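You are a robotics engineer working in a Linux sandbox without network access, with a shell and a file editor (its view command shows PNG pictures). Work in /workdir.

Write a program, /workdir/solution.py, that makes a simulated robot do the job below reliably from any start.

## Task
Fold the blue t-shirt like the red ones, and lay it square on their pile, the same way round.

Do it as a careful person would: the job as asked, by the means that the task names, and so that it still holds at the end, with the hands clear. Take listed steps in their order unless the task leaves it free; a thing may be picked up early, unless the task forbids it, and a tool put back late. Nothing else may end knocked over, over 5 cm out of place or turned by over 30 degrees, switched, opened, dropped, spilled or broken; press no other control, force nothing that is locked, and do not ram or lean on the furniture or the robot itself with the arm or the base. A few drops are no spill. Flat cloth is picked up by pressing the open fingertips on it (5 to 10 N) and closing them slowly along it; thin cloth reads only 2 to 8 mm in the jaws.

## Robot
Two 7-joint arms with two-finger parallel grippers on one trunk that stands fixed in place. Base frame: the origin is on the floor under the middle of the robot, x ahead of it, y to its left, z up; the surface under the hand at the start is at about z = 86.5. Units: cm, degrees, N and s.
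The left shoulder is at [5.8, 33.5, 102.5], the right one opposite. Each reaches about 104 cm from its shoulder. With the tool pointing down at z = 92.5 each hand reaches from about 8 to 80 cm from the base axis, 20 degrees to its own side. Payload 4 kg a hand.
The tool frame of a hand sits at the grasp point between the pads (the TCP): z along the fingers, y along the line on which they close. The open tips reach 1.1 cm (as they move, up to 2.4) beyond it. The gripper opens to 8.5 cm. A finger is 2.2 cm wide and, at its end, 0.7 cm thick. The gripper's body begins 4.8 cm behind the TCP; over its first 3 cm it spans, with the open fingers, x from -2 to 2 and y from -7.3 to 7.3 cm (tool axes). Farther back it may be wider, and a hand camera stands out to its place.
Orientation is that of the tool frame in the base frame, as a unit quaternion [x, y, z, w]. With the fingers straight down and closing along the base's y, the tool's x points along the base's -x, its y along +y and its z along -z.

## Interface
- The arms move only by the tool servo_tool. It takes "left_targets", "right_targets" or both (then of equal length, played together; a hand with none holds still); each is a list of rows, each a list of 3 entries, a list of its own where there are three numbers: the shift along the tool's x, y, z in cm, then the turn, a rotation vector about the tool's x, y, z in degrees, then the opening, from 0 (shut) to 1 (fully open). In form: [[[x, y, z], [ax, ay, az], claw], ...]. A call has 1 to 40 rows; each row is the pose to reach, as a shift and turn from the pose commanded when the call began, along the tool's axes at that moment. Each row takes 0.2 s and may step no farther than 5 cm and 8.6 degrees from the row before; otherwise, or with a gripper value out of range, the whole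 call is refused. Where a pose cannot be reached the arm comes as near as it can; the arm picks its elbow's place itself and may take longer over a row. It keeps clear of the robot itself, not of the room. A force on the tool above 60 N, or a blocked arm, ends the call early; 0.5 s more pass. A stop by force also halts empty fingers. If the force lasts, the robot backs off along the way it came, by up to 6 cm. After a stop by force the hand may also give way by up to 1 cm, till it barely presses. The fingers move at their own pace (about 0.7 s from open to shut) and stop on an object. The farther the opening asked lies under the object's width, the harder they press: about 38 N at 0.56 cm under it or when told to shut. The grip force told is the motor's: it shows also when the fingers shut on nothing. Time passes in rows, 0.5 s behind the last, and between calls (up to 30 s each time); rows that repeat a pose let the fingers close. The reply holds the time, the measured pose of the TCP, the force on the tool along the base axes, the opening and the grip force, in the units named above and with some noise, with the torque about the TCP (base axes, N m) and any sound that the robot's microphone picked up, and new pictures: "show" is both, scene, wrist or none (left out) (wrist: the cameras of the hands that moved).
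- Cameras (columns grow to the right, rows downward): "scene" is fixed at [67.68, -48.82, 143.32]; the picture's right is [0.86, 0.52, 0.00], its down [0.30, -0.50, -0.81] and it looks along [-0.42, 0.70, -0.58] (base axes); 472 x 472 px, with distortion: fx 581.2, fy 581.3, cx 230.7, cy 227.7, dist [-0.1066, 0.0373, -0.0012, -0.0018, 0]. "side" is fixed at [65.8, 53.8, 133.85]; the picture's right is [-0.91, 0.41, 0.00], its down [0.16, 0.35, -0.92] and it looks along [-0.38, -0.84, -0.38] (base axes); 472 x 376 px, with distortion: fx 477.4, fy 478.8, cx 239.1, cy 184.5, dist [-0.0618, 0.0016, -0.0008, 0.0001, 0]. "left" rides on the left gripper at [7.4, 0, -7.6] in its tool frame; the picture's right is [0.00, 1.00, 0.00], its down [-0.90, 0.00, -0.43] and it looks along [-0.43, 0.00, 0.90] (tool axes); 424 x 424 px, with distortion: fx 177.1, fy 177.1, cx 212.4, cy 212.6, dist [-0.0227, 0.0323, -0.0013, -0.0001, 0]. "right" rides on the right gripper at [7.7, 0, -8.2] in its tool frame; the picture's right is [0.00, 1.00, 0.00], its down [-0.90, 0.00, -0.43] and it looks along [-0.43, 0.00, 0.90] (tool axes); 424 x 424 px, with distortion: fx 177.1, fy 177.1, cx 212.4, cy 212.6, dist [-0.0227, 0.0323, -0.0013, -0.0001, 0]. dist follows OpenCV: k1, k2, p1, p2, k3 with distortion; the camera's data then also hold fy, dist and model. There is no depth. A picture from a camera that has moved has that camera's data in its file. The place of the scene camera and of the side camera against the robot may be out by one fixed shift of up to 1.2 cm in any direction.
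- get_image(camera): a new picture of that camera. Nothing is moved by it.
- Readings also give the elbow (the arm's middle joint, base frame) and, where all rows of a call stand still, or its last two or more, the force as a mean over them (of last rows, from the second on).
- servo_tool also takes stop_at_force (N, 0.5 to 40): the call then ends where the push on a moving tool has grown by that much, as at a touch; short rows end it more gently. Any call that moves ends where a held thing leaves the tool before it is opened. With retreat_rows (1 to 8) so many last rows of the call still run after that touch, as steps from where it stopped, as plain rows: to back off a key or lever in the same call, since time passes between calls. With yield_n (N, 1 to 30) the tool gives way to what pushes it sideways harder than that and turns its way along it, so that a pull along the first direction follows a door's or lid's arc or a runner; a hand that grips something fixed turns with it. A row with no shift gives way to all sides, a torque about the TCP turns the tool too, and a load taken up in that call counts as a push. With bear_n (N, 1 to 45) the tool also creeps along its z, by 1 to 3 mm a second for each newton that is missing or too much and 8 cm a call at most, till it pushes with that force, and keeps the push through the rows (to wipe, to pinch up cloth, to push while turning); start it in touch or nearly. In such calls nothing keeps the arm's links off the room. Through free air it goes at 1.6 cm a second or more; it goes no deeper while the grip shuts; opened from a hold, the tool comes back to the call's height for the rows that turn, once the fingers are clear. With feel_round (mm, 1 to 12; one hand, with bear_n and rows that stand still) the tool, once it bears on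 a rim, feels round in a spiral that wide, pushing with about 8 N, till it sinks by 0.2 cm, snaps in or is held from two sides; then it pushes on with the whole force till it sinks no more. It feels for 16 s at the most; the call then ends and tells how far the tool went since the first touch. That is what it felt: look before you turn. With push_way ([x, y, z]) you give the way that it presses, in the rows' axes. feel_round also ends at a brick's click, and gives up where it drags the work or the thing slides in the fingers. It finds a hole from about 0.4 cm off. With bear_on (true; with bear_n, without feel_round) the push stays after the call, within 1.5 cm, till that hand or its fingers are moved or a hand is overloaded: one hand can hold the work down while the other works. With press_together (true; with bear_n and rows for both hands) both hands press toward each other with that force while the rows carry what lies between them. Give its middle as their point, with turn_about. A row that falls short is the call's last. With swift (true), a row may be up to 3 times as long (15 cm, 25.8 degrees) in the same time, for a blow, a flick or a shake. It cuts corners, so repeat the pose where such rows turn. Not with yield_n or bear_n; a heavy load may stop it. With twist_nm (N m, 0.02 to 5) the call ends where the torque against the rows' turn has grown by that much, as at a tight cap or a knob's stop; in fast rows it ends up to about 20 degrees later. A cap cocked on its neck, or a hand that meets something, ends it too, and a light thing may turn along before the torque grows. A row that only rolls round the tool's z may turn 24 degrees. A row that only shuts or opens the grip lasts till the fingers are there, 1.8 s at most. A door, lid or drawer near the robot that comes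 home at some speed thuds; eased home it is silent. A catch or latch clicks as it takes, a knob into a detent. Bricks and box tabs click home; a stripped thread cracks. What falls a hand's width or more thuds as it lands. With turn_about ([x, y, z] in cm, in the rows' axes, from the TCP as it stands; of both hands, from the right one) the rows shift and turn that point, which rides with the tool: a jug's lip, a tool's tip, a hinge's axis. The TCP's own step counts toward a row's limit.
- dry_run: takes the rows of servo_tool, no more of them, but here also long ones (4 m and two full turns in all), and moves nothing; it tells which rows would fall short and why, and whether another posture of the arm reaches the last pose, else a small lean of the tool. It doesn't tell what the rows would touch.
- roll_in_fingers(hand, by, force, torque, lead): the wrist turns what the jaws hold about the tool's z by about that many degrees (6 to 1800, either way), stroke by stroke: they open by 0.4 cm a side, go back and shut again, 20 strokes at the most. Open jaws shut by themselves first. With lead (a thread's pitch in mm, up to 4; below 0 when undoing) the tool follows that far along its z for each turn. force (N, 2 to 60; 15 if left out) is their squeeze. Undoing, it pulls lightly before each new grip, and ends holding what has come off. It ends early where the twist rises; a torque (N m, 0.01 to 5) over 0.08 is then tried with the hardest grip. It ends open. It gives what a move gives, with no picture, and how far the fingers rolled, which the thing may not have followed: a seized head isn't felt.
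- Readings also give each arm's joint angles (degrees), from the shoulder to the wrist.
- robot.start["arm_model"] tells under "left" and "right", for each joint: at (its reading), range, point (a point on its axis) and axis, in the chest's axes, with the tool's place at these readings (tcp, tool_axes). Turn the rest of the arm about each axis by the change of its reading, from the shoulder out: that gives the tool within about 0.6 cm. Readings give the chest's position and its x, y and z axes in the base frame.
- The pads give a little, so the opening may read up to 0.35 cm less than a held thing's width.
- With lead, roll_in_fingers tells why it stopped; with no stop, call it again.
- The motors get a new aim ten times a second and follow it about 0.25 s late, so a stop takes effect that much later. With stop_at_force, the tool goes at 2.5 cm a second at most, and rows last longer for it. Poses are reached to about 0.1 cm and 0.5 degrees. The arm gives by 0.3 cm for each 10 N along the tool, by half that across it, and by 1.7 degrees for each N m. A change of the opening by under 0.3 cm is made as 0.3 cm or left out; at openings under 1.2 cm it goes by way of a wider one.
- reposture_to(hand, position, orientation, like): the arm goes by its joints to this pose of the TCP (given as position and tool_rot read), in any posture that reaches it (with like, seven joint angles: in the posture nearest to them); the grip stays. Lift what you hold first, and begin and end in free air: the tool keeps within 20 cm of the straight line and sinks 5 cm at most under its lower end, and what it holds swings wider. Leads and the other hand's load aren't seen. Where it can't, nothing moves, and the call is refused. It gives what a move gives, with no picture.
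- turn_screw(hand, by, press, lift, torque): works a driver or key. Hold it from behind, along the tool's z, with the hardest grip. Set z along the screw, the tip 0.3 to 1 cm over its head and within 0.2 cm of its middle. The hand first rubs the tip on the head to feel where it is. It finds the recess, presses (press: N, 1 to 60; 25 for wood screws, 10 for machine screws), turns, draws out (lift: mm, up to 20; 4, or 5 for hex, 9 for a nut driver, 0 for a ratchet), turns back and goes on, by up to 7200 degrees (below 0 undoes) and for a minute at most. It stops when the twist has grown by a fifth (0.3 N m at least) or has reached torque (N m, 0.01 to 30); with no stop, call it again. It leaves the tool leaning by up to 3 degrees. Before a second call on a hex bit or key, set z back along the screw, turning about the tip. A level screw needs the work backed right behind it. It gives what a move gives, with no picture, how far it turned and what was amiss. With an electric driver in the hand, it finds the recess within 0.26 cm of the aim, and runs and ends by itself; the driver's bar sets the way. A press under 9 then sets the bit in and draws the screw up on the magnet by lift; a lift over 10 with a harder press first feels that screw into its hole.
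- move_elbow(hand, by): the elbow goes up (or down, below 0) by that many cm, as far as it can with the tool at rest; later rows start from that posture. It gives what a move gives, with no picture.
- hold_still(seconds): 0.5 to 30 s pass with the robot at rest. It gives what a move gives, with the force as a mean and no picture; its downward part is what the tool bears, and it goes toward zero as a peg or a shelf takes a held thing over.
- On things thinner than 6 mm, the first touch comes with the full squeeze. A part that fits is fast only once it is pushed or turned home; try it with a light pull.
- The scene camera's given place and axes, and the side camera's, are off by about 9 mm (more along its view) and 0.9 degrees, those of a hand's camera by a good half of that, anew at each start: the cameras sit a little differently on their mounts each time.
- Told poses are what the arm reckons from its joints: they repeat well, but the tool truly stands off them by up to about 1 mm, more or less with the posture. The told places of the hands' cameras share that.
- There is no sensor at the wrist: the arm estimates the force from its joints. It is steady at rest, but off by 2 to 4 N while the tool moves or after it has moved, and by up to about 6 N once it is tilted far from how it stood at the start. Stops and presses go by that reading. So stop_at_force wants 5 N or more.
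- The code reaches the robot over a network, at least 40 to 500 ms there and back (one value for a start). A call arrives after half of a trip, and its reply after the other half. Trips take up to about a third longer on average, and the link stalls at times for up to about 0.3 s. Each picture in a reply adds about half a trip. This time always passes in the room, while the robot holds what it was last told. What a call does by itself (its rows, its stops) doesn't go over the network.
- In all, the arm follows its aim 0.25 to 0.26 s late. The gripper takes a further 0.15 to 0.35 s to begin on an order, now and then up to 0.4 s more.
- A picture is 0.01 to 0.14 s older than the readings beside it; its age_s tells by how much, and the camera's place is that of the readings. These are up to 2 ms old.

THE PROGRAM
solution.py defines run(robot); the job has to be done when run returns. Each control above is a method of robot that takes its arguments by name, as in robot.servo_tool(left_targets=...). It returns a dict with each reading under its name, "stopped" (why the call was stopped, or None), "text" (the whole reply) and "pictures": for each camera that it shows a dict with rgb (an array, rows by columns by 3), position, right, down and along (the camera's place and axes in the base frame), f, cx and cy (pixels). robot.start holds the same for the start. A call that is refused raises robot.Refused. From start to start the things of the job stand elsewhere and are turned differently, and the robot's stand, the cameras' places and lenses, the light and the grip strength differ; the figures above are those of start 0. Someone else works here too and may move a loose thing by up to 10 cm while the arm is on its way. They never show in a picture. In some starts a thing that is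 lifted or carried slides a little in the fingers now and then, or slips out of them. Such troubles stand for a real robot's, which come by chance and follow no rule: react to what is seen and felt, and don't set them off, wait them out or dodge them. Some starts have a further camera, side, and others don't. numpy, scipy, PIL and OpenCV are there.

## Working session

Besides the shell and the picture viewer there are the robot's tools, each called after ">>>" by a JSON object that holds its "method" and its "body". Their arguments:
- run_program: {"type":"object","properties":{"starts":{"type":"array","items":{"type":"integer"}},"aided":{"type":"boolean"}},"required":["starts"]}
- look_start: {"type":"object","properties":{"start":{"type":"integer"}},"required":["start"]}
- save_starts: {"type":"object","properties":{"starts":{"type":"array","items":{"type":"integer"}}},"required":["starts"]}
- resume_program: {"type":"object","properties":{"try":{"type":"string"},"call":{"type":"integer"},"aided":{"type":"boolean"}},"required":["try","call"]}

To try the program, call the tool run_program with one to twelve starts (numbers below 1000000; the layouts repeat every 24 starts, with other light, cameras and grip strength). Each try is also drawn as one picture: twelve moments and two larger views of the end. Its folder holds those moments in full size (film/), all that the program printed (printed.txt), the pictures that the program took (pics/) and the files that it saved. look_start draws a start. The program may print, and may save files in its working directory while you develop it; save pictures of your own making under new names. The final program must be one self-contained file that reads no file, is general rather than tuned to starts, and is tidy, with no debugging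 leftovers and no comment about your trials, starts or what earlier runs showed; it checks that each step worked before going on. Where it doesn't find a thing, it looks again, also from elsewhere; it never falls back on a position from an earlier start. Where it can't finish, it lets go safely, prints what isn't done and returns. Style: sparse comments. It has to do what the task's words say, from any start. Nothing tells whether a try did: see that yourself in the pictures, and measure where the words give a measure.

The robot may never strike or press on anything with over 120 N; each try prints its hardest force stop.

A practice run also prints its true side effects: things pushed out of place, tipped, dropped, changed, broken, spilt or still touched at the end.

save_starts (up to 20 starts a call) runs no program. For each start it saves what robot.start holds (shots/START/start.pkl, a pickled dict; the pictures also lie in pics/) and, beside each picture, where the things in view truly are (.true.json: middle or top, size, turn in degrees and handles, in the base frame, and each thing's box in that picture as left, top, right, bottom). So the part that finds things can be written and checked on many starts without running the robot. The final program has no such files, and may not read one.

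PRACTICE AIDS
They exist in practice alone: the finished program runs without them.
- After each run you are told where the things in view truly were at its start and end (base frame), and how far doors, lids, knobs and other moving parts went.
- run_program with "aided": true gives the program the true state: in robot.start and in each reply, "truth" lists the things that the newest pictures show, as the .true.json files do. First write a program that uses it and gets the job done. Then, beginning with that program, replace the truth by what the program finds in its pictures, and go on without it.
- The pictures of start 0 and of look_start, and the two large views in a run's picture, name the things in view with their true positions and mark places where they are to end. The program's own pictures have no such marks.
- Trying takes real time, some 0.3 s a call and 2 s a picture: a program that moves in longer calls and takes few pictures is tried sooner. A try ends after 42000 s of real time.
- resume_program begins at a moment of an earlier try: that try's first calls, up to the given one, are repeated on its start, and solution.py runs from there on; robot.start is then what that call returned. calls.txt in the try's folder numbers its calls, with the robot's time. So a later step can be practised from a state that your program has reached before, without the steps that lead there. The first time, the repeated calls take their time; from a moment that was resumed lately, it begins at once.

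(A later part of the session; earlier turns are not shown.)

```bash
cd /workdir; cat src/p4.py; cat dev/tail.py
```

```text
# ---------------------------------------------------------------- the job

AHEAD, LEFT = vec(1, 0), vec(0, 1)
TIME_LIMIT = 1200.0
TUNE = {"tilt": 35.0, "lift": 1.8, "hem_tilt": 30.0}


class Job:
    def __init__(self, robot):
        self.rig, self.eyes = Rig(robot), Eyes()
        self.near = self.far = self.left_edge = self.middle = self.pile = self.pile_top = None

    def note(self, text):
        print(f"{self.rig.state['t']:6.1f} s  {text}")

    # ---- looking

    def photograph(self, tips, yaw=0.0, tilt=15.0, idle=None):
        rig, ways = self.rig, dict(idle or {})
        for h, tip in tips.items():
            ways[h] = [rig.cleared(h), rig.pose(h, tip, SIDE[h] * yaw, 1.0, tilt * AHEAD)]
        pictures = rig.move(ways, show="wrist")["pictures"]
        return [(h, pictures[h]) for h in tips]

    def look_over(self, centre, gap=14.0, height=37.0, yaw=0.0):
        return self.photograph({h: vec(centre[0] - 16, SIDE[h] * max(SIDE[h] * centre[1] + gap, -8), TABLE + height)
                                for h in HANDS}, yaw)

    def aside(self, busy, places):
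        """The way for the other hand, clear of the places where the busy one will go."""
        rig, h = self.rig, HANDS[busy == "left"]
        y = SIDE[h] * np.clip(max(SIDE[h] * p[1] for p in places) + 36, 20, 75)
        return {h: [rig.cleared(h), rig.pose(h, vec(39, min(y, self.left_edge + 12), TABLE + 30), 0.0, rig.claw[h])]}

    def on_table(self):
        return (GX > self.near - 6) & (GX < self.far + 6)

    def look(self, height=0.5):
        for shift in (0, -25, -50):
            shots = self.look_over(self.middle + shift * LEFT)
            cloth = Cloth(self.eyes.views(shots, TABLE + height), within=self.on_table())
            if cloth.found:
                return cloth
        raise GiveUp("the blue t-shirt is not to be seen on the table")

    def survey(self):
        rig = self.rig
        shots = [(h, rig.state["pictures"][h]) for h in HANDS]
        self.eyes.learn(dict(shots))
        for h in HANDS:
            rig.home(h)
        for centre, gap in ((vec(60, 2), 24), (vec(66, 12), 20), (vec(52, -12), 22)):
            shots += self.look_over(centre, gap, 40)
            self.eyes.learn(dict(shots[-2:]))
            views = self.eyes.views(shots, TABLE)
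            cloth = Cloth(views[2:])
            if cloth.found:
                self.near, self.far, _, self.left_edge = find_mat(views, cloth.centre)
                if np.isfinite(self.near + self.far + self.left_edge):
                    break
        else:
            raise GiveUp("the blue t-shirt or the mat under it is not to be seen")
        rig.wall = self.far + 6.5
        self.middle = vec((self.near + self.far) / 2, np.clip(0, self.left_edge - 43, self.left_edge - 33))
        for height, yaw in ((27, 70), (21, -60)):
            self.eyes.learn(dict(self.look_over(self.middle + 15 * AHEAD, 22, height, yaw)))
        self.find_pile(shots)

    def look_down_on(self, point):
        """Two pictures by the right hand, from over the near and the far end of a folded shirt."""
        return [shot for dx, tilt in ((-10, 5), (0, -5)) for shot in self.photograph(
            {"right": at(point + dx * AHEAD, TABLE + 24)}, tilt=tilt, idle=self.aside("right", [point]))]

    def height_of(self, shots, cloth):
        """The level at which two pictures of a garment's top agree best."""
        core = morph(cloth.mask, cv2.MORPH_ERODE, 2.0)
        levels, scores = TABLE + np.arange(1, 12.1, 0.5), []
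        for z in levels:
            a, b = self.eyes.views(shots, z)
            both = core & a.seen & b.seen
            scores.append(np.corrcoef(a.light[both], b.light[both])[0, 1] if area(both) > 40 else 0.0)
        k = np.clip(np.argmax(scores), 1, len(levels) - 2)
        low, best, high = scores[k - 1:k + 2]
        return levels[k] + 0.25 * np.clip((low - high) / (low - 2 * best + high - 1e-9), -2, 2)

    def find_pile(self, shots=()):
        within = (GX > self.near - 1) & (GX < self.far) & (GY < self.left_edge - 3)
        guess = self.pile.centre if self.pile else None
        for shift in (-25, -45, None):
            if guess is None:
                red = Cloth(self.eyes.views(shots, TABLE + 3), "red", within)
                guess = red.centre if red.found else None
            for _ in range(0 if guess is None else 3):
                shots = self.look_down_on(guess)
                red = Cloth(self.eyes.views(shots, TABLE + 4), "red", within)
                if not red.found:
                    break
                if norm(red.centre - guess) < 3.5:
                    self.pile_top = self.height_of(shots, red)
                    red = Cloth(self.eyes.views(shots, self.pile_top - 0.5), "red", within)
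                    self.pile = Box(red)
                    if red.stripes.any() and (points(red.stripes).mean(0) - red.centre) @ self.pile.up > 0:
                        raise GiveUp("the pile's collars point at the robot, and it can't lay a shirt that way")
                    return
                guess = red.centre
            if shift:
                shots, guess = self.look_over(self.middle + shift * LEFT), None
        raise GiveUp("the pile of red t-shirts is not to be seen")

    # ---- handling cloth

    def surface(self, p, layers=0.0):
        return at(p, (self.pile_top + 0.6 if self.pile.covers(p, 1.5) else TABLE) + layers)

    def pinch_one(self, point, closing, path, tilt=UPRIGHT):
        """Pinches with the hand that reaches the point, and then the path with that tilt, more easily."""
        rig = self.rig

        def effort(h):
            cost, yaw, _ = rig.grip(h, point, closing)
            off = np.array([rig.lean_for(h, p, yaw, tilt) - tilt for p in path])
            return cost + np.mean((off ** 2).sum(1) / 40 ** 2 + (off @ unit(tilt) / 8) ** 2)
        h = min(HANDS, key=effort)
        rig.pinch({h: (point, closing)}, self.aside(h, [point, *path]))
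        return h

    def drag_out(self, point, inward):
        """Hangs the shirt from one point and lays it out leftward, so that it lies long."""
        rig, x = self.rig, self.middle[0]
        start = max(self.middle[1] - 28, self.pile.centre[1] + self.pile.size[1] / 2 + 12)
        path = [at(point, TABLE + 22), vec(x - 3, (point[1] + start) / 2, TABLE + 49), vec(x - 3, start, TABLE + 49),
                vec(x, start + 11, TABLE + 42), vec(x, start + 46, TABLE + 6), vec(x, start + 51, TABLE + 1)]
        h = self.pinch_one(self.surface(point), heading(inward), path[2::3])
        rig.carry({h: path}, turn=(90 - rig.yaw[h]) % 180 - 90)
        rig.release({h: 3 * LEFT})

    def stretch_out(self, grips, span, drop, way, thick=0.0):
        """Hangs the shirt taut between two (point, outward) grips and lays it down, moving the given way along x."""
        rig = self.rig
        grips = dict(zip(HANDS, sorted(grips, key=lambda g: -g[0][1])))
        skew = wrap(heading(grips["left"][0] - grips["right"][0]) - 90)
        rig.pinch({h: (self.surface(p), heading(out)) for h, (p, out) in grips.items()}, thick=thick)
        end = self.near + 41 if way > 0 else max(self.near + 6, 33)
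        start = max(end - way * (drop + 5), 24)
        line = ((np.clip(start, self.near + 8, self.far - 12), drop + 4), (start, drop + 4),
                (start + 9 * way, drop - 3), (end - 4 * way, 4), (end, 0.8))
        paths = {h: [rig.tip(h) + 10 * UP] + [vec(x, self.middle[1] + SIDE[h] * span / 2, TABLE + z) for x, z in line]
                 for h in HANDS}
        rig.carry(paths, turn=-skew)
        rig.release({h: vec(2.5 * way, 2.5 * SIDE[h]) for h in HANDS})

    def fold_over(self, starts, ends, layers, lift, tilt):
        """Turns a flap over along an arc, the fingers tipping with it."""
        rig, paths, leans = self.rig, {}, {}
        angles = np.linspace(0, np.pi, 8)[1:]
        for h in starts:
            a, b = starts[h], ends[h]
            first, rise = yaw_and_lean(rig.axes(h))[1], 0.5 + 0.36 * norm(b - a)
            paths[h] = [at(a + u * (b - a), TABLE + layers + rise * v + lift * u)
                        for u, v in zip((1 - np.cos(angles)) / 2, np.sin(angles))]
            leans[h] = [first + u * tilt * unit(a - b) for u in angles / np.pi]
        rig.carry(paths, leans=leans, step=3.5)
        rig.back_off(starts)

    def let_go(self):
        """Sets down whatever is held, over the mat, and frees the hands."""
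        rig = self.rig
        for _ in range(2):
            with contextlib.suppress(Mishap):
                held = [h for h in HANDS if rig.holds(h)]
                if held and max(rig.tip(h)[2] for h in held) > TABLE + 8:
                    centre = np.mean([rig.tip(h) for h in held], 0)
                    shift = at(self.middle - centre[:2], 0)
                    rig.carry({h: [at(rig.tip(h) + shift, max(rig.tip(h)[2], TABLE + 12)),
                                   at(rig.tip(h) + shift + 6 * vec(1, 0, 0), TABLE + 8)] for h in held})
            with contextlib.suppress(Mishap):
                rig.move({h: [(rig.tip(h), rig.axes(h), BITE)] * 4 + [(*rig.cleared(h)[:2], BITE)] for h in HANDS})
                return

    @contextlib.contextmanager
    def trying(self):
        try:
            yield
        except Mishap as why:
            self.note(str(why))
            self.let_go()

    # ---- spreading

    def spread(self):
        """Works the shirt until it lies open and face down, its collar toward the robot; returns its pose."""
        last, rounds, shunned = None, 0, []
        while self.rig.state["t"] < TIME_LIMIT:
            cloth = self.look()
            flat = Flat(cloth)
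            pose = flat.pose
            self.note(f"area {area(cloth.mask):.0f}, hem error {flat.hem_error:.0f}, top error {flat.top_error:.0f}, "
                      f"face {'up' if flat.face_up else 'down'}, collar at {heading(pose.up):.0f} degrees")
            smooth = flat.hem_error < 36 + 7 * min(rounds, 2) and flat.top_error < 75 + 20 * min(rounds, 2)
            if smooth and not flat.face_up and pose.up[0] < -0.96 and self.near + 38 < pose.origin[0] < self.far + 1:
                return pose, cloth
            hold = self.choose_hold(cloth, flat, last) if rounds < 3 else None
            with self.trying():
                if hold:
                    self.note(f"laying it out by its {hold[0]}")
                    rounds += hold[0] == "shoulders"
                    self.stretch_out(*hold[1:])
                    last = hold[0]
                else:
                    self.note("hanging it from a corner")
                    corner = cloth.farthest(-LEFT) if last == "corner" and not shunned else cloth.free_corner(shunned)
                    if flat.hem_open:
                        side = -np.sign(pose.left[1])
                        corner = cloth.corner(pose.world(sided(CUFF, side)), side * pose.left, 8)
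                    inward = unit(cloth.inward(corner) + unit(cloth.centre - corner))
                    shunned.append(corner)
                    self.drag_out(corner + 3.0 * inward, inward)
                    last, rounds, shunned = "corner", 0, []
        raise GiveUp("the blue t-shirt would not lie open")

    @staticmethod
    def choose_hold(cloth, flat, last):
        """The two-handed hang that opens the shirt further, if there is one: its name and stretch_out's arguments.

        A hang smooths the end that hangs free, so hem and shoulders take turns."""
        pose = flat.pose
        if flat.hem_open:
            if pose.up[0] * (1 if flat.face_up else -1) < 0.6:
                return None
            if last == "hem" and flat.top_error < 260:
                edge = pose.local(cloth.edge)
                outs = [unit(pose.up + 0.4 * s * pose.left) for s in (1, -1)]
                spots = [cloth.farthest(pose.up, np.abs(edge[:, 1] - 13.3 * s) < 0.5) for s in (1, -1)]
                hold = "shoulders", [(p - 1.5 * out, out) for p, out in zip(spots, outs)], 26.0, 36.0, -1
            else:
                outs = [unit(s * pose.left - pose.up) for s in (1, -1)]
                spots = [cloth.corner(pose.world(sided(HEM, s)), out) for s, out in zip((1, -1), outs)]
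                hold = "hem", [(p - 2.0 * out, out) for p, out in zip(spots, outs)], 27.5, 40.0, 1, 0.28
        elif last == "corner" and np.ptp(cloth.edge[:, 1]) > 38:
            lead = cloth.farthest(LEFT)
            along = unit(lead - cloth.edge[np.linalg.norm(cloth.edge - lead, axis=1).argmax()])
            tail = cloth.farthest(0.6 * leftward(along) - along, (lead - cloth.edge) @ along > np.ptp(cloth.edge @ along) - 5)
            a, b = lead + 2.0 * cloth.inward(lead), tail + 1.6 * cloth.inward(tail, 3.0)
            hold = "ends", [(a, along), (b, tail - b)], min(norm(a - b) + 2, 47.5), 28.0, -1
        elif area(cloth.mask) > 760 and (doubled := Doubled(cloth)).error < 125:
            tips = [cloth.corner(tip, out, 6) for tip, out in doubled.cuffs]
            hold = "sleeves", [(tip + 2.0 * cloth.inward(tip), -cloth.inward(tip)) for tip in tips], 41.5, 32.0, -1
        else:
            return None
        (a, _), (b, _) = hold[1]
        return hold if abs(unit(a - b)[1]) > 0.57 and norm(a - b) > 16 else None

    # ---- folding

    def fold_in(self, pose, point, line):
        """Folds the cloth at a point of the pattern over the lengthwise line at that distance from the middle."""
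        a = pose.world(point)
        b = pose.world(vec(point[0], 2 * np.sign(point[1]) * line - point[1]))
        h = self.pinch_one(self.surface(a), heading(pose.left), [at(b, TABLE + 2)], TUNE["tilt"] * unit(a - b))
        self.fold_over({h: a}, {h: b}, 0.0, TUNE["lift"], TUNE["tilt"])

    def fold_sides(self, pose, cloth, hem_out, wide):
        local, half = pose.local(cloth.edge), self.pile.size[1] / 2
        for side in (-1, 1):
            mine = side * local[:, 1] > 0
            if hem_out.any():
                if (hem_out & mine).any():
                    corner = pose.local(cloth.farthest(side * pose.left - pose.up, hem_out & mine))
                    self.fold_in(pose, corner + vec(1.8, -0.8 * side), half - 0.5)
            elif (wide & mine).any():
                tip = cloth.farthest(side * pose.left + 0.15 * pose.up, wide & mine)
                point = pose.local(tip + 1.4 * cloth.inward(tip))
                self.fold_in(pose, point, half + 0.2 if abs(point[1]) > half + 4 else half - 1.0)

    def fold_hem(self, pose, cloth):
        local = pose.local(cloth.points)
        hem, top = np.quantile(local[np.abs(local[:, 1]) < 7, 0], 0.01) - 0.4, local[:, 0].max()
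        edges = np.quantile(local[local[:, 0] < hem + 6, 1], [0.02, 0.98])
        reach = max((edges[1] - edges[0]) / 2 - 1.6, 7.3)
        grip, fold = hem + 1.5, top - self.pile.size[0]
        starts = {h: pose.world(vec(grip, edges.mean() - SIDE[h] * reach)) for h in HANDS}
        ends = {h: pose.world(vec(2 * fold - grip - 7.0, -SIDE[h] * reach)) for h in HANDS}
        self.rig.pinch({h: (self.surface(starts[h], 0.15), heading(pose.left)) for h in HANDS})
        self.fold_over(starts, ends, 0.15, 3.0, TUNE["hem_tilt"])

    def is_parcel(self, box):
        return np.abs(box.size - self.pile.size).max() < 3.5 and box.fill > 0.78

    def fold(self, pose, cloth):
        """Folds the sides in and the hem up to the collar; returns the parcel's box."""
        half = self.pile.size[1] / 2
        for attempt in range(8):
            local = pose.local(cloth.edge)
            self.note(f"from {local.min(0).round(1)} to {local.max(0).round(1)}")
            if np.ptp(local[:, 0]) < 39:
                if self.is_parcel(Box(cloth)):
                    return Box(cloth)
                break
            hem_out = (local[:, 0] < 8) & (np.abs(local[:, 1]) > half + 2.8)
            wide = np.abs(local[:, 1]) > half + (2.0 if attempt < 4 else 2.6)
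            with self.trying():
                if wide.any():
                    self.fold_sides(pose, cloth, hem_out, wide)
                else:
                    self.fold_hem(pose, cloth)
            cloth = self.look(1.0 if wide.any() else 2.0)
        raise Mishap("the folds did not come out")

    # ---- stacking

    def lay_on_pile(self, parcel):
        """Hangs the parcel from its fold and lays it over backward, collar first, which turns its front up."""
        rig, pile = self.rig, self.pile
        length, reach = parcel.size[0], max(parcel.size[1] / 2 - 2.0, 7.0)
        starts = {h: parcel.place(length / 2 - 1.6, SIDE[h] * reach) for h in HANDS}
        line = np.array([(length - 1, length + 0.5), (length - 3, length - 4), (length / 2, length / 2 - 0.5), (3, 4), (0, 2)])
        for short in np.arange(0, 10, 0.5):
            along = line[:, 0] * (1 - min(short, 2.5) / length) - max(short - 2.5, 0) - length / 2 + 3.3
            lays = {h: [at(pile.place(x, SIDE[h] * reach), self.pile_top + z) for x, z in zip(along, line[:, 1])]
                    for h in HANDS}
            if all(rig.reaches(h, lays[h][0], -90.0) for h in HANDS):
                break
        self.note(f"short {short}")
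        rig.pinch({h: (self.surface(starts[h], 0.4), heading(parcel.up)) for h in HANDS},
                  bound={h: lays[h][-1] for h in HANDS}, claw=0.55)
        first = {h: yaw_and_lean(rig.axes(h))[1] for h in HANDS}
        top = lays["left"][0][2]
        lifts = {h: [at(starts[h] - parcel.up, TABLE + 7), at(starts[h] - 7 * parcel.up, TABLE + 17),
                     at(starts[h] - 11 * parcel.up, top)] for h in HANDS}
        between = {h: [lifts[h][-1] + u * (lays[h][0] - lifts[h][-1]) for u in (0.35, 0.7, 1, 1, 1, 1)] for h in HANDS}
        rig.carry({h: lifts[h] + between[h] for h in HANDS}, wrap(heading(pile.up) - heading(parcel.up)),
                  {h: [first[h]] * 9 for h in HANDS}, step=3.5)
        rig.carry({h: lays[h][1:] for h in HANDS},
                  leans={h: [first[h] + t * pile.up for t in (0, 10, 20, 25)] for h in HANDS}, step=2.5)
        rig.release({h: -2.0 * pile.up for h in HANDS})

    def stack(self, parcel):
        for _ in range(3):
            self.find_pile()
            with self.trying():
                return self.lay_on_pile(parcel)
            before, parcel = parcel, Box(self.look(2.0))
            if not self.is_parcel(parcel) or norm(parcel.centre - before.centre) > 12:
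                break
        raise Mishap("the folded shirt did not get to the pile")

    def nudge(self, outward, edge, by):
        """Pushes the shirt's edge inward with the open fingertips of the right hand, level with the pile's top."""
        rig, z = self.rig, self.pile_top + 1.1
        start, end = at(edge + 3.2 * outward, z), at(edge + (1.1 - by) * outward, z)
        rig.untwist()
        cost, yaw, axes = rig.grip("right", end, heading(outward) + 90)
        way = [rig.cleared("right"), (start + 9 * UP, axes, 1.0)]
        way += [(start + u * (end - start) + 1.3 * axes[:, 2], axes, 1.0) for u in (0, 0.3, 0.5, 0.7, 0.85, 1, 1, 1, 0)]
        rig.move({"right": way + [(start + 9 * UP, axes, 1.0)]})

    def square_up(self):
        pile = self.pile
        for attempt in range(4):
            shots = self.look_down_on(pile.centre)
            cloth = Cloth(self.eyes.views(shots, self.pile_top + 2.0), within=self.on_table())
            if not cloth.found:
                break
            box = Box(cloth)
            off = np.array([pile.up, pile.left]) @ (box.centre - pile.centre)
            self.note(f"on the pile: size {box.size.round(1)} for {pile.size.round(1)}, off by {off.round(1)}, "
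                      f"turned {heading(box.up) - heading(pile.up):.0f}, overhang {box.overhang:.1f}, fill {box.fill:.2f}, "
                      f"top {self.height_of(shots, cloth):.1f}")
            k = np.abs(off).argmax()
            if not self.is_parcel(box) or abs(off[k]) > 8:
                break
            if abs(off[k]) < 1.1 or attempt == 3:
                return
            outward = np.sign(off[k]) * (pile.up, pile.left)[k]
            with self.trying():
                self.nudge(outward, box.centre + box.size[k] / 2 * outward, abs(off[k]) + 0.3)
        raise GiveUp("it does not lie square on the pile")

    def do(self):
        self.survey()
        self.note(f"mat {self.near:.1f} to {self.far:.1f}, left {self.left_edge:.1f}; pile {self.pile.centre.round(1)} "
                  f"size {self.pile.size.round(1)} top {self.pile_top:.1f} at {heading(self.pile.up):.1f}")
        while self.rig.state["t"] < TIME_LIMIT:
            with self.trying():
                parcel = self.fold(*self.spread())
                self.note(f"parcel {parcel.size.round(1)} at {heading(parcel.up):.0f}, overhang {parcel.overhang:.1f}")
                self.stack(parcel)
                return self.square_up()
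        raise GiveUp("time ran out")


def run(robot):
    job = Job(robot)
    try:
        job.do()
    except (GiveUp, Mishap, robot.Refused) as why:
        job.let_go()
        print(f"Not done: the blue t-shirt is not folded on the pile; {why}.")


# ---- development only: record every call
import pickle as _pickle, time as _time
TIME_LIMIT = 165.0
_run = run


class _Recorder:
    def __init__(self, robot):
        self._robot, self.Refused, self.start, self._t0 = robot, robot.Refused, robot.start, _time.time()
        self._n = 0
        self._save("start", {}, robot.start)

    def _save(self, name, args, r):
        with open("rec.pkl", "ab") as f:
            _pickle.dump((name, args, dict(r)), f)
        with open("log.txt", "a") as f:
            print(self._n, name, "t", r.get("t"), "real %.0f" % (_time.time() - self._t0), r.get("stopped") or "", *[
                f"| {h[0]} {r[h + '_position']} F{r[h + '_wrist_force']} o{r[h + '_opening']} q{[round(a) for a in r[h + '_joint angles']]}"
                for h in HANDS if h + "_position" in r], "SHORT " + r["text"][-200:].replace("\n", " ") if "short" in r.get("text", "") else "", file=f)
        self._n += 1

    def __getattr__(self, name):
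        def call(**args):
            r = getattr(self._robot, name)(**args)
            self._save(name, args, r)
            return r
        return call


VARIANTS = {42.4: dict(tilt=45.0, lift=2.8), 59.3: dict(tilt=45.0, lift=2.8, hem_tilt=45.0)}


def run(robot):
    for t in robot.start.get("truth", []):
        if "blue" in t["name"]:
            TUNE.update(VARIANTS.get(t["centre"][0], {}))
    print(TUNE)
    _run(robot if robot.__class__.__name__ in ("Fake", "Replay") else _Recorder(robot))
```

```bash
cd /workdir; cat dev/kin.py dev/fk2.py dev/see.py dev/rec.py dev/fin.py; ls runs | tail -30; nproc
```

```text
import numpy as np, pickle
from scipy.spatial.transform import Rotation as Rot
class Arm:
    def __init__(s, m, chest):
        s.at=np.array(m['at']); s.rng=np.array(m['range']); s.pt=np.array(m['point'])+chest; s.ax=np.array(m['axis']); s.ax/=np.linalg.norm(s.ax,axis=1)[:,None]
        s.tcp=np.array(m['tcp'])+chest; s.R=np.array(m['tool_axes']).T
    def fk(s,q):
        R=np.eye(3); t=np.zeros(3); P=[];A=[]
        for i in range(7):
            p=R@s.pt[i]+t; a=R@s.ax[i]; P.append(p); A.append(a)
            Q=Rot.from_rotvec(a*np.radians(q[i]-s.at[i])).as_matrix()
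            R=Q@R; t=Q@(t-p)+p
        return R@s.tcp+t, R@s.R, np.array(P), np.array(A)
    def ik(s,q,p,R,it=30):
        q=np.array(q,float)
        for _ in range(it):
            t,Q,P,A=s.fk(q)
            e=np.r_[p-t,20*Rot.from_matrix(R@Q.T).as_rotvec()]
            if np.linalg.norm(e)<0.02 and _>2: break
            J=np.vstack([np.cross(A,t-P).T,20*A.T])
            for k in range(3):
                d=np.degrees(J.T@np.linalg.solve(J@J.T+0.5*np.eye(6),e))
                bad=((q+d<s.rng[:,0]+2)&(d<0))|((q+d>s.rng[:,1]-2)&(d>0))
                if not bad.any(): break
                J[:,bad]=0
            if False:
                g=np.zeros(7); g[:3]=np.cross(A[:3],P[3]-P[:3])[:,2]; g[2]-=0.05*q[2]
                d+=0.4*(g-np.linalg.pinv(J)@(J@g))
            d*=min(1,10/(np.abs(d).max()+1e-9)); q=np.clip(q+d,s.rng[:,0]+2,s.rng[:,1]-2)
        return q,np.linalg.norm(e)
def yl(q):
    import solution as S
    y,l=S.yaw_and_lean(Rot.from_quat(q).as_matrix()); return f'yaw{y:.0f} lean{l.round().astype(int).tolist()}'
class Refused(Exception): pass
class Fake:
    """kinematics only stand-in, to catch slips in the code before a slow try"""
    Refused=Refused
    def __init__(s,n,verbose=True):
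        import json,glob
        s.start=pickle.load(open(f'/workdir/shots/{n}/start.pkl','rb'))
        T={}
        for f in glob.glob(f'/workdir/shots/{n}/pics/*.true.json'):
            for t in json.load(open(f))['things']: T[(t['name'],tuple(t['centre']))]=t
        s.start['truth']=list(T.values())
        s.s=dict(s.start); s.v=verbose
        s.arm={h:Arm(s.start['arm_model'][h],np.array(s.start['chest position'])) for h in('left','right')}
        s.q={h:s.arm[h].at.copy() for h in s.arm}; s.n=0
    def out(s):
        for h in s.arm:
            p,R,P,A=s.arm[h].fk(s.q[h]); s.s[h+'_position']=p.round(2).tolist(); s.s[h+'_tool_rot']=Rot.from_matrix(R).as_quat().tolist(); s.s[h+'_joint angles']=s.q[h].round(1).tolist(); s.s[h+'_elbow']=P[3].round(1).tolist()
        return dict(s.s)
    def gap(s):
        pts=[]
        for h in s.arm:
            p,R,P,A=s.arm[h].fk(s.q[h]); ch=[P[1],P[3],P[5],p-6*R[:,2]]
            pts.append(np.vstack([np.linspace(a,b,10) for a,b in zip(ch,ch[1:])]))
        return np.linalg.norm(pts[0][:,None]-pts[1][None],axis=2).min()
    def servo_tool(s,show=None,swift=False,**kw):
        s.n+=1; k=3 if swift else 1; worst={}; g=99
        st={h:s.arm[h].fk(s.q[h])[:2] for h in s.arm}; n=0
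        hs=[h for h in s.arm if kw.get(h+'_targets')]
        n=len(kw[hs[0]+'_targets']); assert 1<=n<=40 and all(len(kw[h+'_targets'])==n for h in hs)
        for i in range(n):
            for h in hs:
                rows=kw[h+'_targets']; r=rows[i]; pr=rows[i-1] if i else [[0,0,0],[0,0,0],0]
                d=np.linalg.norm(np.subtract(r[0],pr[0])); rv=(Rot.from_rotvec(pr[1],degrees=True).inv()*Rot.from_rotvec(r[1],degrees=True)).as_rotvec(degrees=True)
                a=np.linalg.norm(rv)
                if d>5*k or a>(24 if (np.linalg.norm(rv[:2])<0.05 and d<0.01) else 8.6*k) or not 0<=r[2]<=1: raise Refused(f'row {i} {d} {a}')
                p0,R0=st[h]
                s.q[h],e=s.arm[h].ik(s.q[h],p0+R0@r[0],R0@Rot.from_rotvec(r[1],degrees=True).as_matrix())
                worst[h]=max(worst.get(h,0),e)
                s.s[h+'_opening']=max(0.4,8.5*r[2])
            g=min(g,s.gap()); s.ey=max(getattr(s,'ey',0),s.arm['left'].fk(s.q['left'])[2][3,1]); s.qm=np.maximum(getattr(s,'qm',0),np.abs([s.q[h] for h in s.arm]).max(0))
        s.s['t']=round(s.s['t']+0.2*n+0.9,1)
        o=s.out()
        if s.v: print('   [%d] t%.1f n%d gap %.0f'%(s.n,s.s['t'],n,g),*[f"{h[0]} err {worst[h]:.1f} q{s.q[h].round().astype(int).tolist()} tip{np.round(s.s[h+'_position']).astype(int).tolist()} {yl(s.s[h+'_tool_rot'])}" for h in hs])
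        return o
    def get_image(s,camera): return s.out()
    def dry_run(s,**kw): return s.out()
    def hold_still(s,seconds): s.s['t']+=seconds; return s.out()
    def reposture_to(s,hand,position,orientation,like=None):
        s.q[hand],e=s.arm[hand].ik(like if like is not None else s.q[hand],np.array(position),Rot.from_quat(orientation).as_matrix(),200)
        if s.v: print('   reposture',hand,round(e,2),s.q[hand].round())
        s.s['t']+=4
        return s.out()
"""kinematic walk through every motion of the job with made-up cloth places"""
import sys,os; sys.path[:0]=['/workdir','/workdir/dev']
import numpy as np, kin, solution as S
from solution import *
import io,contextlib,re
LAY={0:(35,23,60.5),9:(35,23,50.6),2:(40,28,54.9),22:(40,68,54.5),10:(30,78,47),11:(35,73,50),23:(40,38,54),6:(25,23,40.2),1:(25,73,39.5),15:(25,43,39.4)}
for n in sys.argv[1:]:
    f=kin.Fake(int(n) if os.path.exists(f'/workdir/shots/{n}') else 0)
    T=f.start['truth']; blue=[t for t in T if 'blue' in t['name']][0]
    J=Job(f); R=J.rig
    lay=LAY[int(n)]
    J.near,J.left_edge,px=lay; J.far=J.near+45.8; R.wall=J.far+6.5
    J.middle=vec(J.near+22.9,np.clip(0,J.left_edge-43,J.left_edge-33)); mx,my=J.middle
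    def box(c,size):
        b=Box.__new__(Box); b.centre=c; b.size=size; b.length=22.5; b.up=vec(1,0); b.left=vec(0,1); return b
    J.pile=box(vec(px,J.left_edge-82),vec(22.7,18.1)); J.pile_top=90.1
    pose=Pose(vec(J.near+43,my),vec(-1,0))
    class C: points=np.array([pose.world(vec(a,b)) for a in np.arange(0,43.3,.5) for b in np.arange(-8.6,8.7,.5)])
    look=('look',lambda:J.look_over(J.middle));pile=('pile',lambda:J.look_down_on(J.pile.centre));y0=max(my-28,J.left_edge-61)
    pc=J.pile.centre
    steps=[('home',lambda:[R.home(h) for h in HANDS]),('wide',lambda:J.look_over(vec(60,2),24,40)),
     ('cal',lambda:[J.look_over(J.middle+15*AHEAD,22,a,b) for a,b in((27,70),(21,-60))]),pile,look,
     ('drag',lambda:J.drag_out(vec(*blue['own_corners'][3][:2]),vec(0,1))),look,
     ('ends',lambda:J.stretch_out([(vec(mx,y0+51),LEFT),(vec(mx+3,y0+9),LEFT)],45,31,-1)),look,
     ('SS',lambda:J.stretch_out([(vec(J.near+40,my+22),LEFT),(vec(J.near+14,my-11),toward(30))],41.5,32,-1)),look,
     ('HH',lambda:J.stretch_out([(vec(J.near+36,my+14.5),toward(45)),(vec(J.near+36,my-14.5),toward(135))],27.5,40,1)),look,
     ('SH',lambda:J.stretch_out([(vec(J.near+5,my+12.7),toward(158)),(vec(J.near+5,my-12.7),toward(-158))],26,36,-1)),look,
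     ('hems',lambda:[J.fold_in(pose,vec(1.8,15.2*s),8.4) for s in(-1,1)]),look,
     ('sleeves',lambda:[J.fold_in(pose,vec(33,19*s),9.3) for s in(-1,1)]),look,
     ('hem',lambda:J.fold_hem(pose,C)),look,pile,
     ('stack',lambda:J.lay_on_pile(box(vec(J.near+12.5,my),vec(22.7,18.4)))),pile,
     ('nudge',lambda:[J.nudge(o,pc+e*o,2) for o,e in((-AHEAD,12.5),(LEFT,11),(-LEFT,11))]),pile]
    fo=J.fold_over
    def spy(*a):
        bo=R.back_off
        R.back_off=lambda hs:(sys.stderr.write(' '.join(f"<{h[0]}{yaw_and_lean(R.axes(h))[1].round().astype(int).tolist()}>" for h in hs)),sys.stderr.flush(),bo(hs))
        fo(*a);R.back_off=bo
    J.fold_over=spy
    print('==',n,lay)
    if os.environ.get('FROM'): steps=steps[:1]+[look]+steps[[a for a,_ in steps].index(os.environ['FROM']):]
    for name,fn in steps:
        o=io.StringIO();f.ey=0;f.qm=0
        with contextlib.redirect_stdout(o):
            try: fn()
            except Mishap as e: print('MISHAP',e)
        t=o.getvalue(); errs=[float(x) for x in re.findall(r'err ([\d.]+)',t)] or [0]; gap=[int(x) for x in re.findall(r'gap (\d+)',t)] or [99]
        if os.environ.get('V')==name: print(t)
        m=J.left_edge+18.4-f.ey;q=np.array(f.qm*np.ones(7))
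        bad=(f" err{max(errs):.1f}" if max(errs)>0.3 else "")+(f" gap{min(gap)}" if min(gap)<15 else "")+(f" shelf{m:.0f}" if m<5 else "")+''.join(f" q{i+1}={q[i]:.0f}" for i,l in ((0,100),(2,60),(5,114),(6,160)) if q[i]>l)+(' '+t[t.index('MISHAP'):].strip() if 'MISHAP' in t else '')+''.join(' '+x for x in re.findall(r'short [\d.]+',t))+' R'*t.count('reposture')
        print(f"{name}{'['+bad.strip()+']' if bad else ''}",end=' ',flush=True)
    print(' t',f.s['t'])
"""python3 dev/see.py out.png run[:first[:last]] ...  top views of every look; env C columns, S scale, H half size"""
import os,sys;sys.path[:0]=['/workdir','/workdir/dev']
from solution import *
import rec
def rgb_of(views):
    return np.dstack([merged([type('V',(),dict(seen=v.seen,slant=v.slant,c=v.rgb[...,k])) for v in views],'c') for k in (2,1,0)])
def eyes(run):
    f=f'/workdir/runs/{run}/fix.npy';E=Eyes()
    if os.path.exists(f): E.fix=np.load(f)
    else:
        for l in rec.looks(run)[:4]: E.learn(dict(l[2]))
        np.save(f,E.fix)
    return E
def blue(truth):
    b=[t for t in truth or [] if 'blue' in t['name']]
    return np.array(b[0]['own_corners']+[b[0]['neck']]) if b else None
def crop(views,c,hx,hy,S,K=None,text='',marks=()):
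    im=(255*(np.clip(rgb_of(views),0,255)/255)**0.75).astype(np.uint8)
    im=np.pad(im,((200,200),(200,200),(0,0)));i,j=((c-[10,-100])/CELL).round().astype(int)+200;a,b=int(hx/CELL),int(hy/CELL)
    im=cv2.resize(im[i-a:i+a,j-b:j+b][::-1,::-1].copy(),None,fx=S,fy=S,interpolation=cv2.INTER_CUBIC)
    px=lambda p:(int((c[1]+hy-p[1])/CELL*S),int((c[0]+hx-p[0])/CELL*S))
    if K is not None:
        for k,col in zip(K,((0,0,255),(0,255,255),(0,255,0),(255,0,255),(255,255,255))): cv2.circle(im,px(k),2,col,-1)
    for p in marks: cv2.drawMarker(im,px(p),(0,128,255),cv2.MARKER_CROSS,7)
    cv2.putText(im,text,(2,11),0,0.4,(0,0,0),1)
    return im
def sheet(ims,C):
    while len(ims)%C: ims.append(ims[0]*0)
    return [np.hstack(ims[i:i+C]) for i in range(0,len(ims),C)]
if __name__=='__main__':
    C=int(os.environ.get('C',7));S=float(os.environ.get('S',1));H=float(os.environ.get('H',28));rows=[]
    for arg in sys.argv[2:]:
        run,*r=arg.split(':');t0=float(r[0]) if r else 40;t1=float(r[1]) if len(r)>1 else 1e9
        E=eyes(run);R=rec.read(run);ims=[]
        for i,t,p,truth in rec.looks(run):
            if not t0<=t<=t1 or (len(p)==1 and not os.environ.get('ONE')): continue
            c=np.mean([q['position'][:2] for _,q in p],0)+[9 if len(p)==2 else 0,0];K=blue(truth)
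            marks=[]
            for n,a,rr in R[i+1:]:
                if rr.get('pictures'): break
                for h in HANDS:
                    tg=a.get(h+'_targets')
                    if tg and len(tg)==12 and tg[0][2]>0 and tg[-1][2]==0: marks.append(np.array(rr[h+'_position'])+TIP*Rotation.from_quat(rr[h+'_tool_rot']).as_matrix()[:,2])
            if K is not None and H<28: c=(K[:,:2].max(0)+K[:,:2].min(0))/2
            ims.append(crop(E.views(p,float(os.environ.get('Z',87.2))),c,H,H*1.1,S,K,f'{run[9:]} #{i} t{t:.0f}',marks))
        rows+=sheet(ims,C) if not os.environ.get('FLOW') else ims
    cv2.imwrite(sys.argv[1],np.vstack(sheet(rows,C) if os.environ.get('FLOW') else rows))
import pickle,sys,numpy as np
sys.path[:0]=['/workdir','/workdir/dev']
def read(run):
    out=[]
    with open(f'/workdir/runs/{run}/rec.pkl','rb') as f:
        while True:
            try: out.append(pickle.load(f))
            except EOFError: return out
class End(BaseException): pass
class Replay:
    """gives back the recorded replies, whatever is asked"""
    class Refused(Exception): pass
    def __init__(s,run,upto=10**9): s.rec=read(run)[:upto+1]; s.start=s.rec[0][2]; s.i=0
    def __getattr__(s,name):
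        def call(**a):
            s.i+=1
            if s.i>=len(s.rec) or s.rec[s.i][0]!=name: raise End(f'{s.i} {name}')
            return s.rec[s.i][2]
        return call
def looks(run):
    """(call number, time, [(hand, picture)], truth) of every call with hand pictures"""
    out=[]
    for i,(n,a,r) in enumerate(read(run)):
        p=[(h,r['pictures'][h]) for h in('left','right') if h in (r.get('pictures') or {})]
        if p: out.append((i,r['t'],p,r.get('truth')))
    return out
"""python3 dev/fin.py out.png run ...: the last two looks at the pile, from above, and raw"""
import sys;sys.path[:0]=['/workdir/dev']
from see import *
ims=[]
for arg in sys.argv[2:]:
    run,*r=arg.split(':');E=eyes(run);L=[l for l in rec.looks(run) if not r or l[0]<=int(r[0])]
    last=L[-1];red=[t for l in L for t in l[3] or [] if 'red t' in t['name'] and t['centre'][2]>89]
    c=np.array(red[-1]['centre'][:2]) if red else last[2][-1][1]['position'][:2]-[7.4,0]
    sh=[L[-2][2][-1],last[2][-1]];K=blue(last[3])
    im=crop(E.views(sh,92.2),c,17,15,3,K,arg[4:]);n,m=im.shape[:2]
    cv2.rectangle(im,(int(m/2-9.45*12),int(n/2-11.45*12)),(int(m/2+9.45*12),int(n/2+11.45*12)),(0,0,255),1)
    b=[t for t in last[3] or [] if 'blue' in t['name']]
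    if b: print(arg,'K',(K-np.r_[c,90.7]).round(1).tolist(),'corners',(np.array(b[0]['corners'])[:,:2]-c).round(1).tolist(),'top',round(b[0]['top_z']-90.7,1),'mean',round(b[0]['centre'][2]-90.7,1),b[0]['lies_open'])
    raw=cv2.resize(sh[0][1]['rgb'][20:260,92:332,::-1],(m,m),interpolation=cv2.INTER_CUBIC)
    ims.append(np.vstack([im,raw]))
cv2.imwrite(sys.argv[1],np.vstack(sheet(ims,min(5,len(ims)))))
010_start24
010_start47
011_start10
011_start22
011_start24
011_start27
012_start0
012_start12
012_start18
012_start19
012_start20
012_start21
012_start23
012_start48
012_start6
012_start7
012_start8
012_start9
013_start25
013_start26
013_start30
013_start72
014_start25
014_start26
014_start30
014_start72
015_start25
015_start26
015_start30
015_start72
2
```

```bash
cd /workdir; for r in 015_start72 015_start30 015_start26 015_start25; do echo == $r; cat runs/$r/printed.txt | cut -c1-170; done; C=9 S=0.9 python3 dev/see.py tmp/a.png 015_start72 015_start30 015_start26 015_start25
```

```text
== 015_start72
{'tilt': 35.0, 'lift': 1.8, 'hem_tilt': 30.0}
  31.3 s  mat 34.9 to 80.7, left 23.0; pile [ 60.4 -58.7] size [22.5 18. ] top 90.0 at 2.9
  36.5 s  area 259, hem error 424, top error 692, face down, collar at -0 degrees
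  36.5 s  hanging it from a corner
  58.1 s  area 526, hem error 260, top error 631, face down, collar at 34 degrees
  58.1 s  laying it out by its ends
  77.5 s  area 1123, hem error 42, top error 288, face down, collar at 176 degrees
  77.5 s  laying it out by its hem
  98.2 s  area 1328, hem error 41, top error 85, face down, collar at -173 degrees
  98.2 s  laying it out by its shoulders
 120.5 s  area 1388, hem error 25, top error 51, face down, collar at -175 degrees
 120.5 s  from [ -0.1 -20.2] to [42.4 24.3]
 152.8 s  from [ -1.2 -19.9] to [41.6 22.1]
 181.2 s  from [-1.  -8.7] to [41.3  9.9]
 198.3 s  from [19.3 -8.9] to [41.1 10.2]
 198.3 s  parcel [21.5 17.6] at 0, overhang 1.0
 204.1 s  short 9.5
 238.5 s  on the pile: size [19.4 19.6] for [22.6 18. ], off by [-4.   0.6], turned 13, overhang 1.7, fill 0.80, top 92.8
 252.1 s  on the pile: size [19.8 19.6] for [22.6 18. ], off by [-2.2  0.5], turned 11, overhang 1.7, fill 0.80, top 92.9
 261.9 s  on the pile: size [19.7 19.6] for [22.6 18. ], off by [-2.2  0.5], turned 12, overhang 1.7, fill 0.82, top 92.9
 271.5 s  on the pile: size [20.3 19.2] for [22.6 18. ], off by [-3.   0.1], turned 4, overhang 1.7, fill 0.81, top 93.1
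== 015_start30
{'tilt': 45.0, 'lift': 2.8, 'hem_tilt': 30.0}
  29.9 s  mat 25.0 to 70.9, left 22.9; pile [ 40.2 -58.1] size [22.8 18.4] top 89.9 at 0.0
  34.8 s  area 265, hem error 441, top error 688, face down, collar at 27 degrees
  34.8 s  hanging it from a corner
  59.9 s  area 560, hem error 257, top error 576, face down, collar at 139 degrees
  59.9 s  laying it out by its ends
  80.2 s  area 1077, hem error 26, top error 338, face down, collar at 179 degrees
  80.2 s  laying it out by its hem
 102.2 s  area 1341, hem error 20, top error 62, face down, collar at -177 degrees
 102.2 s  from [ -0.1 -19.1] to [42.5 19.7]
 137.7 s  from [ -0.7 -18.9] to [41.6 18.6]
 173.7 s  from [ 6.5 -9.9] to [41.5 10.1]
 173.7 s  the folds did not come out
Not done: the blue t-shirt is not folded on the pile; time ran out.
== 015_start26
{'tilt': 45.0, 'lift': 2.8, 'hem_tilt': 45.0}
  31.3 s  mat 39.9 to 85.7, left 27.7; pile [ 54.4 -53.9] size [22.5 17.8] top 90.1 at 0.0
  35.6 s  area 248, hem error 455, top error 685, face down, collar at 37 degrees
  35.6 s  hanging it from a corner
  56.9 s  area 517, hem error 274, top error 607, face down, collar at 39 degrees
  56.9 s  laying it out by its ends
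  76.0 s  area 722, hem error 227, top error 466, face down, collar at 119 degrees
  76.0 s  hanging it from a corner
  97.0 s  area 593, hem error 228, top error 564, face down, collar at 129 degrees
  97.0 s  laying it out by its ends
 115.5 s  area 1001, hem error 104, top error 315, face down, collar at 104 degrees
 115.5 s  laying it out by its sleeves
 137.3 s  area 973, hem error 65, top error 480, face down, collar at -175 degrees
 137.3 s  laying it out by its sleeves
 158.5 s  area 1019, hem error 88, top error 493, face up, collar at -178 degrees
 158.5 s  laying it out by its sleeves
Not done: the blue t-shirt is not folded on the pile; the blue t-shirt would not lie open.
== 015_start25
{'tilt': 35.0, 'lift': 1.8, 'hem_tilt': 30.0}
  34.1 s  mat 25.0 to 70.9, left 72.7; pile [39.5 -9. ] size [22.8 18.1] top 89.9 at 0.0
  38.5 s  area 292, hem error 415, top error 688, face down, collar at 45 degrees
  38.5 s  hanging it from a corner
  62.9 s  area 490, hem error 310, top error 624, face down, collar at 148 degrees
  62.9 s  laying it out by its ends
  83.6 s  area 1047, hem error 56, top error 328, face down, collar at 178 degrees
  83.6 s  laying it out by its hem
 105.8 s  area 1253, hem error 41, top error 134, face down, collar at -174 degrees
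 105.8 s  laying it out by its shoulders
 129.5 s  area 1358, hem error 29, top error 51, face down, collar at -178 degrees
 129.5 s  from [ -0.5 -21. ] to [42.8 19.2]
 156.8 s  from [ -1.  -19.6] to [42.  17.7]
 183.1 s  from [-1.  -9.3] to [41.8  9.9]
 203.2 s  from [19.6 -9.2] to [41.5 10. ]
 203.2 s  parcel [21.9 17.9] at 3, overhang 0.7
 208.4 s  short 0.0
 237.6 s  on the pile: size [23.  19.1] for [22.5 17.8], off by [1.  0.1], turned 0, overhang 0.7, fill 0.90, top 92.7
```

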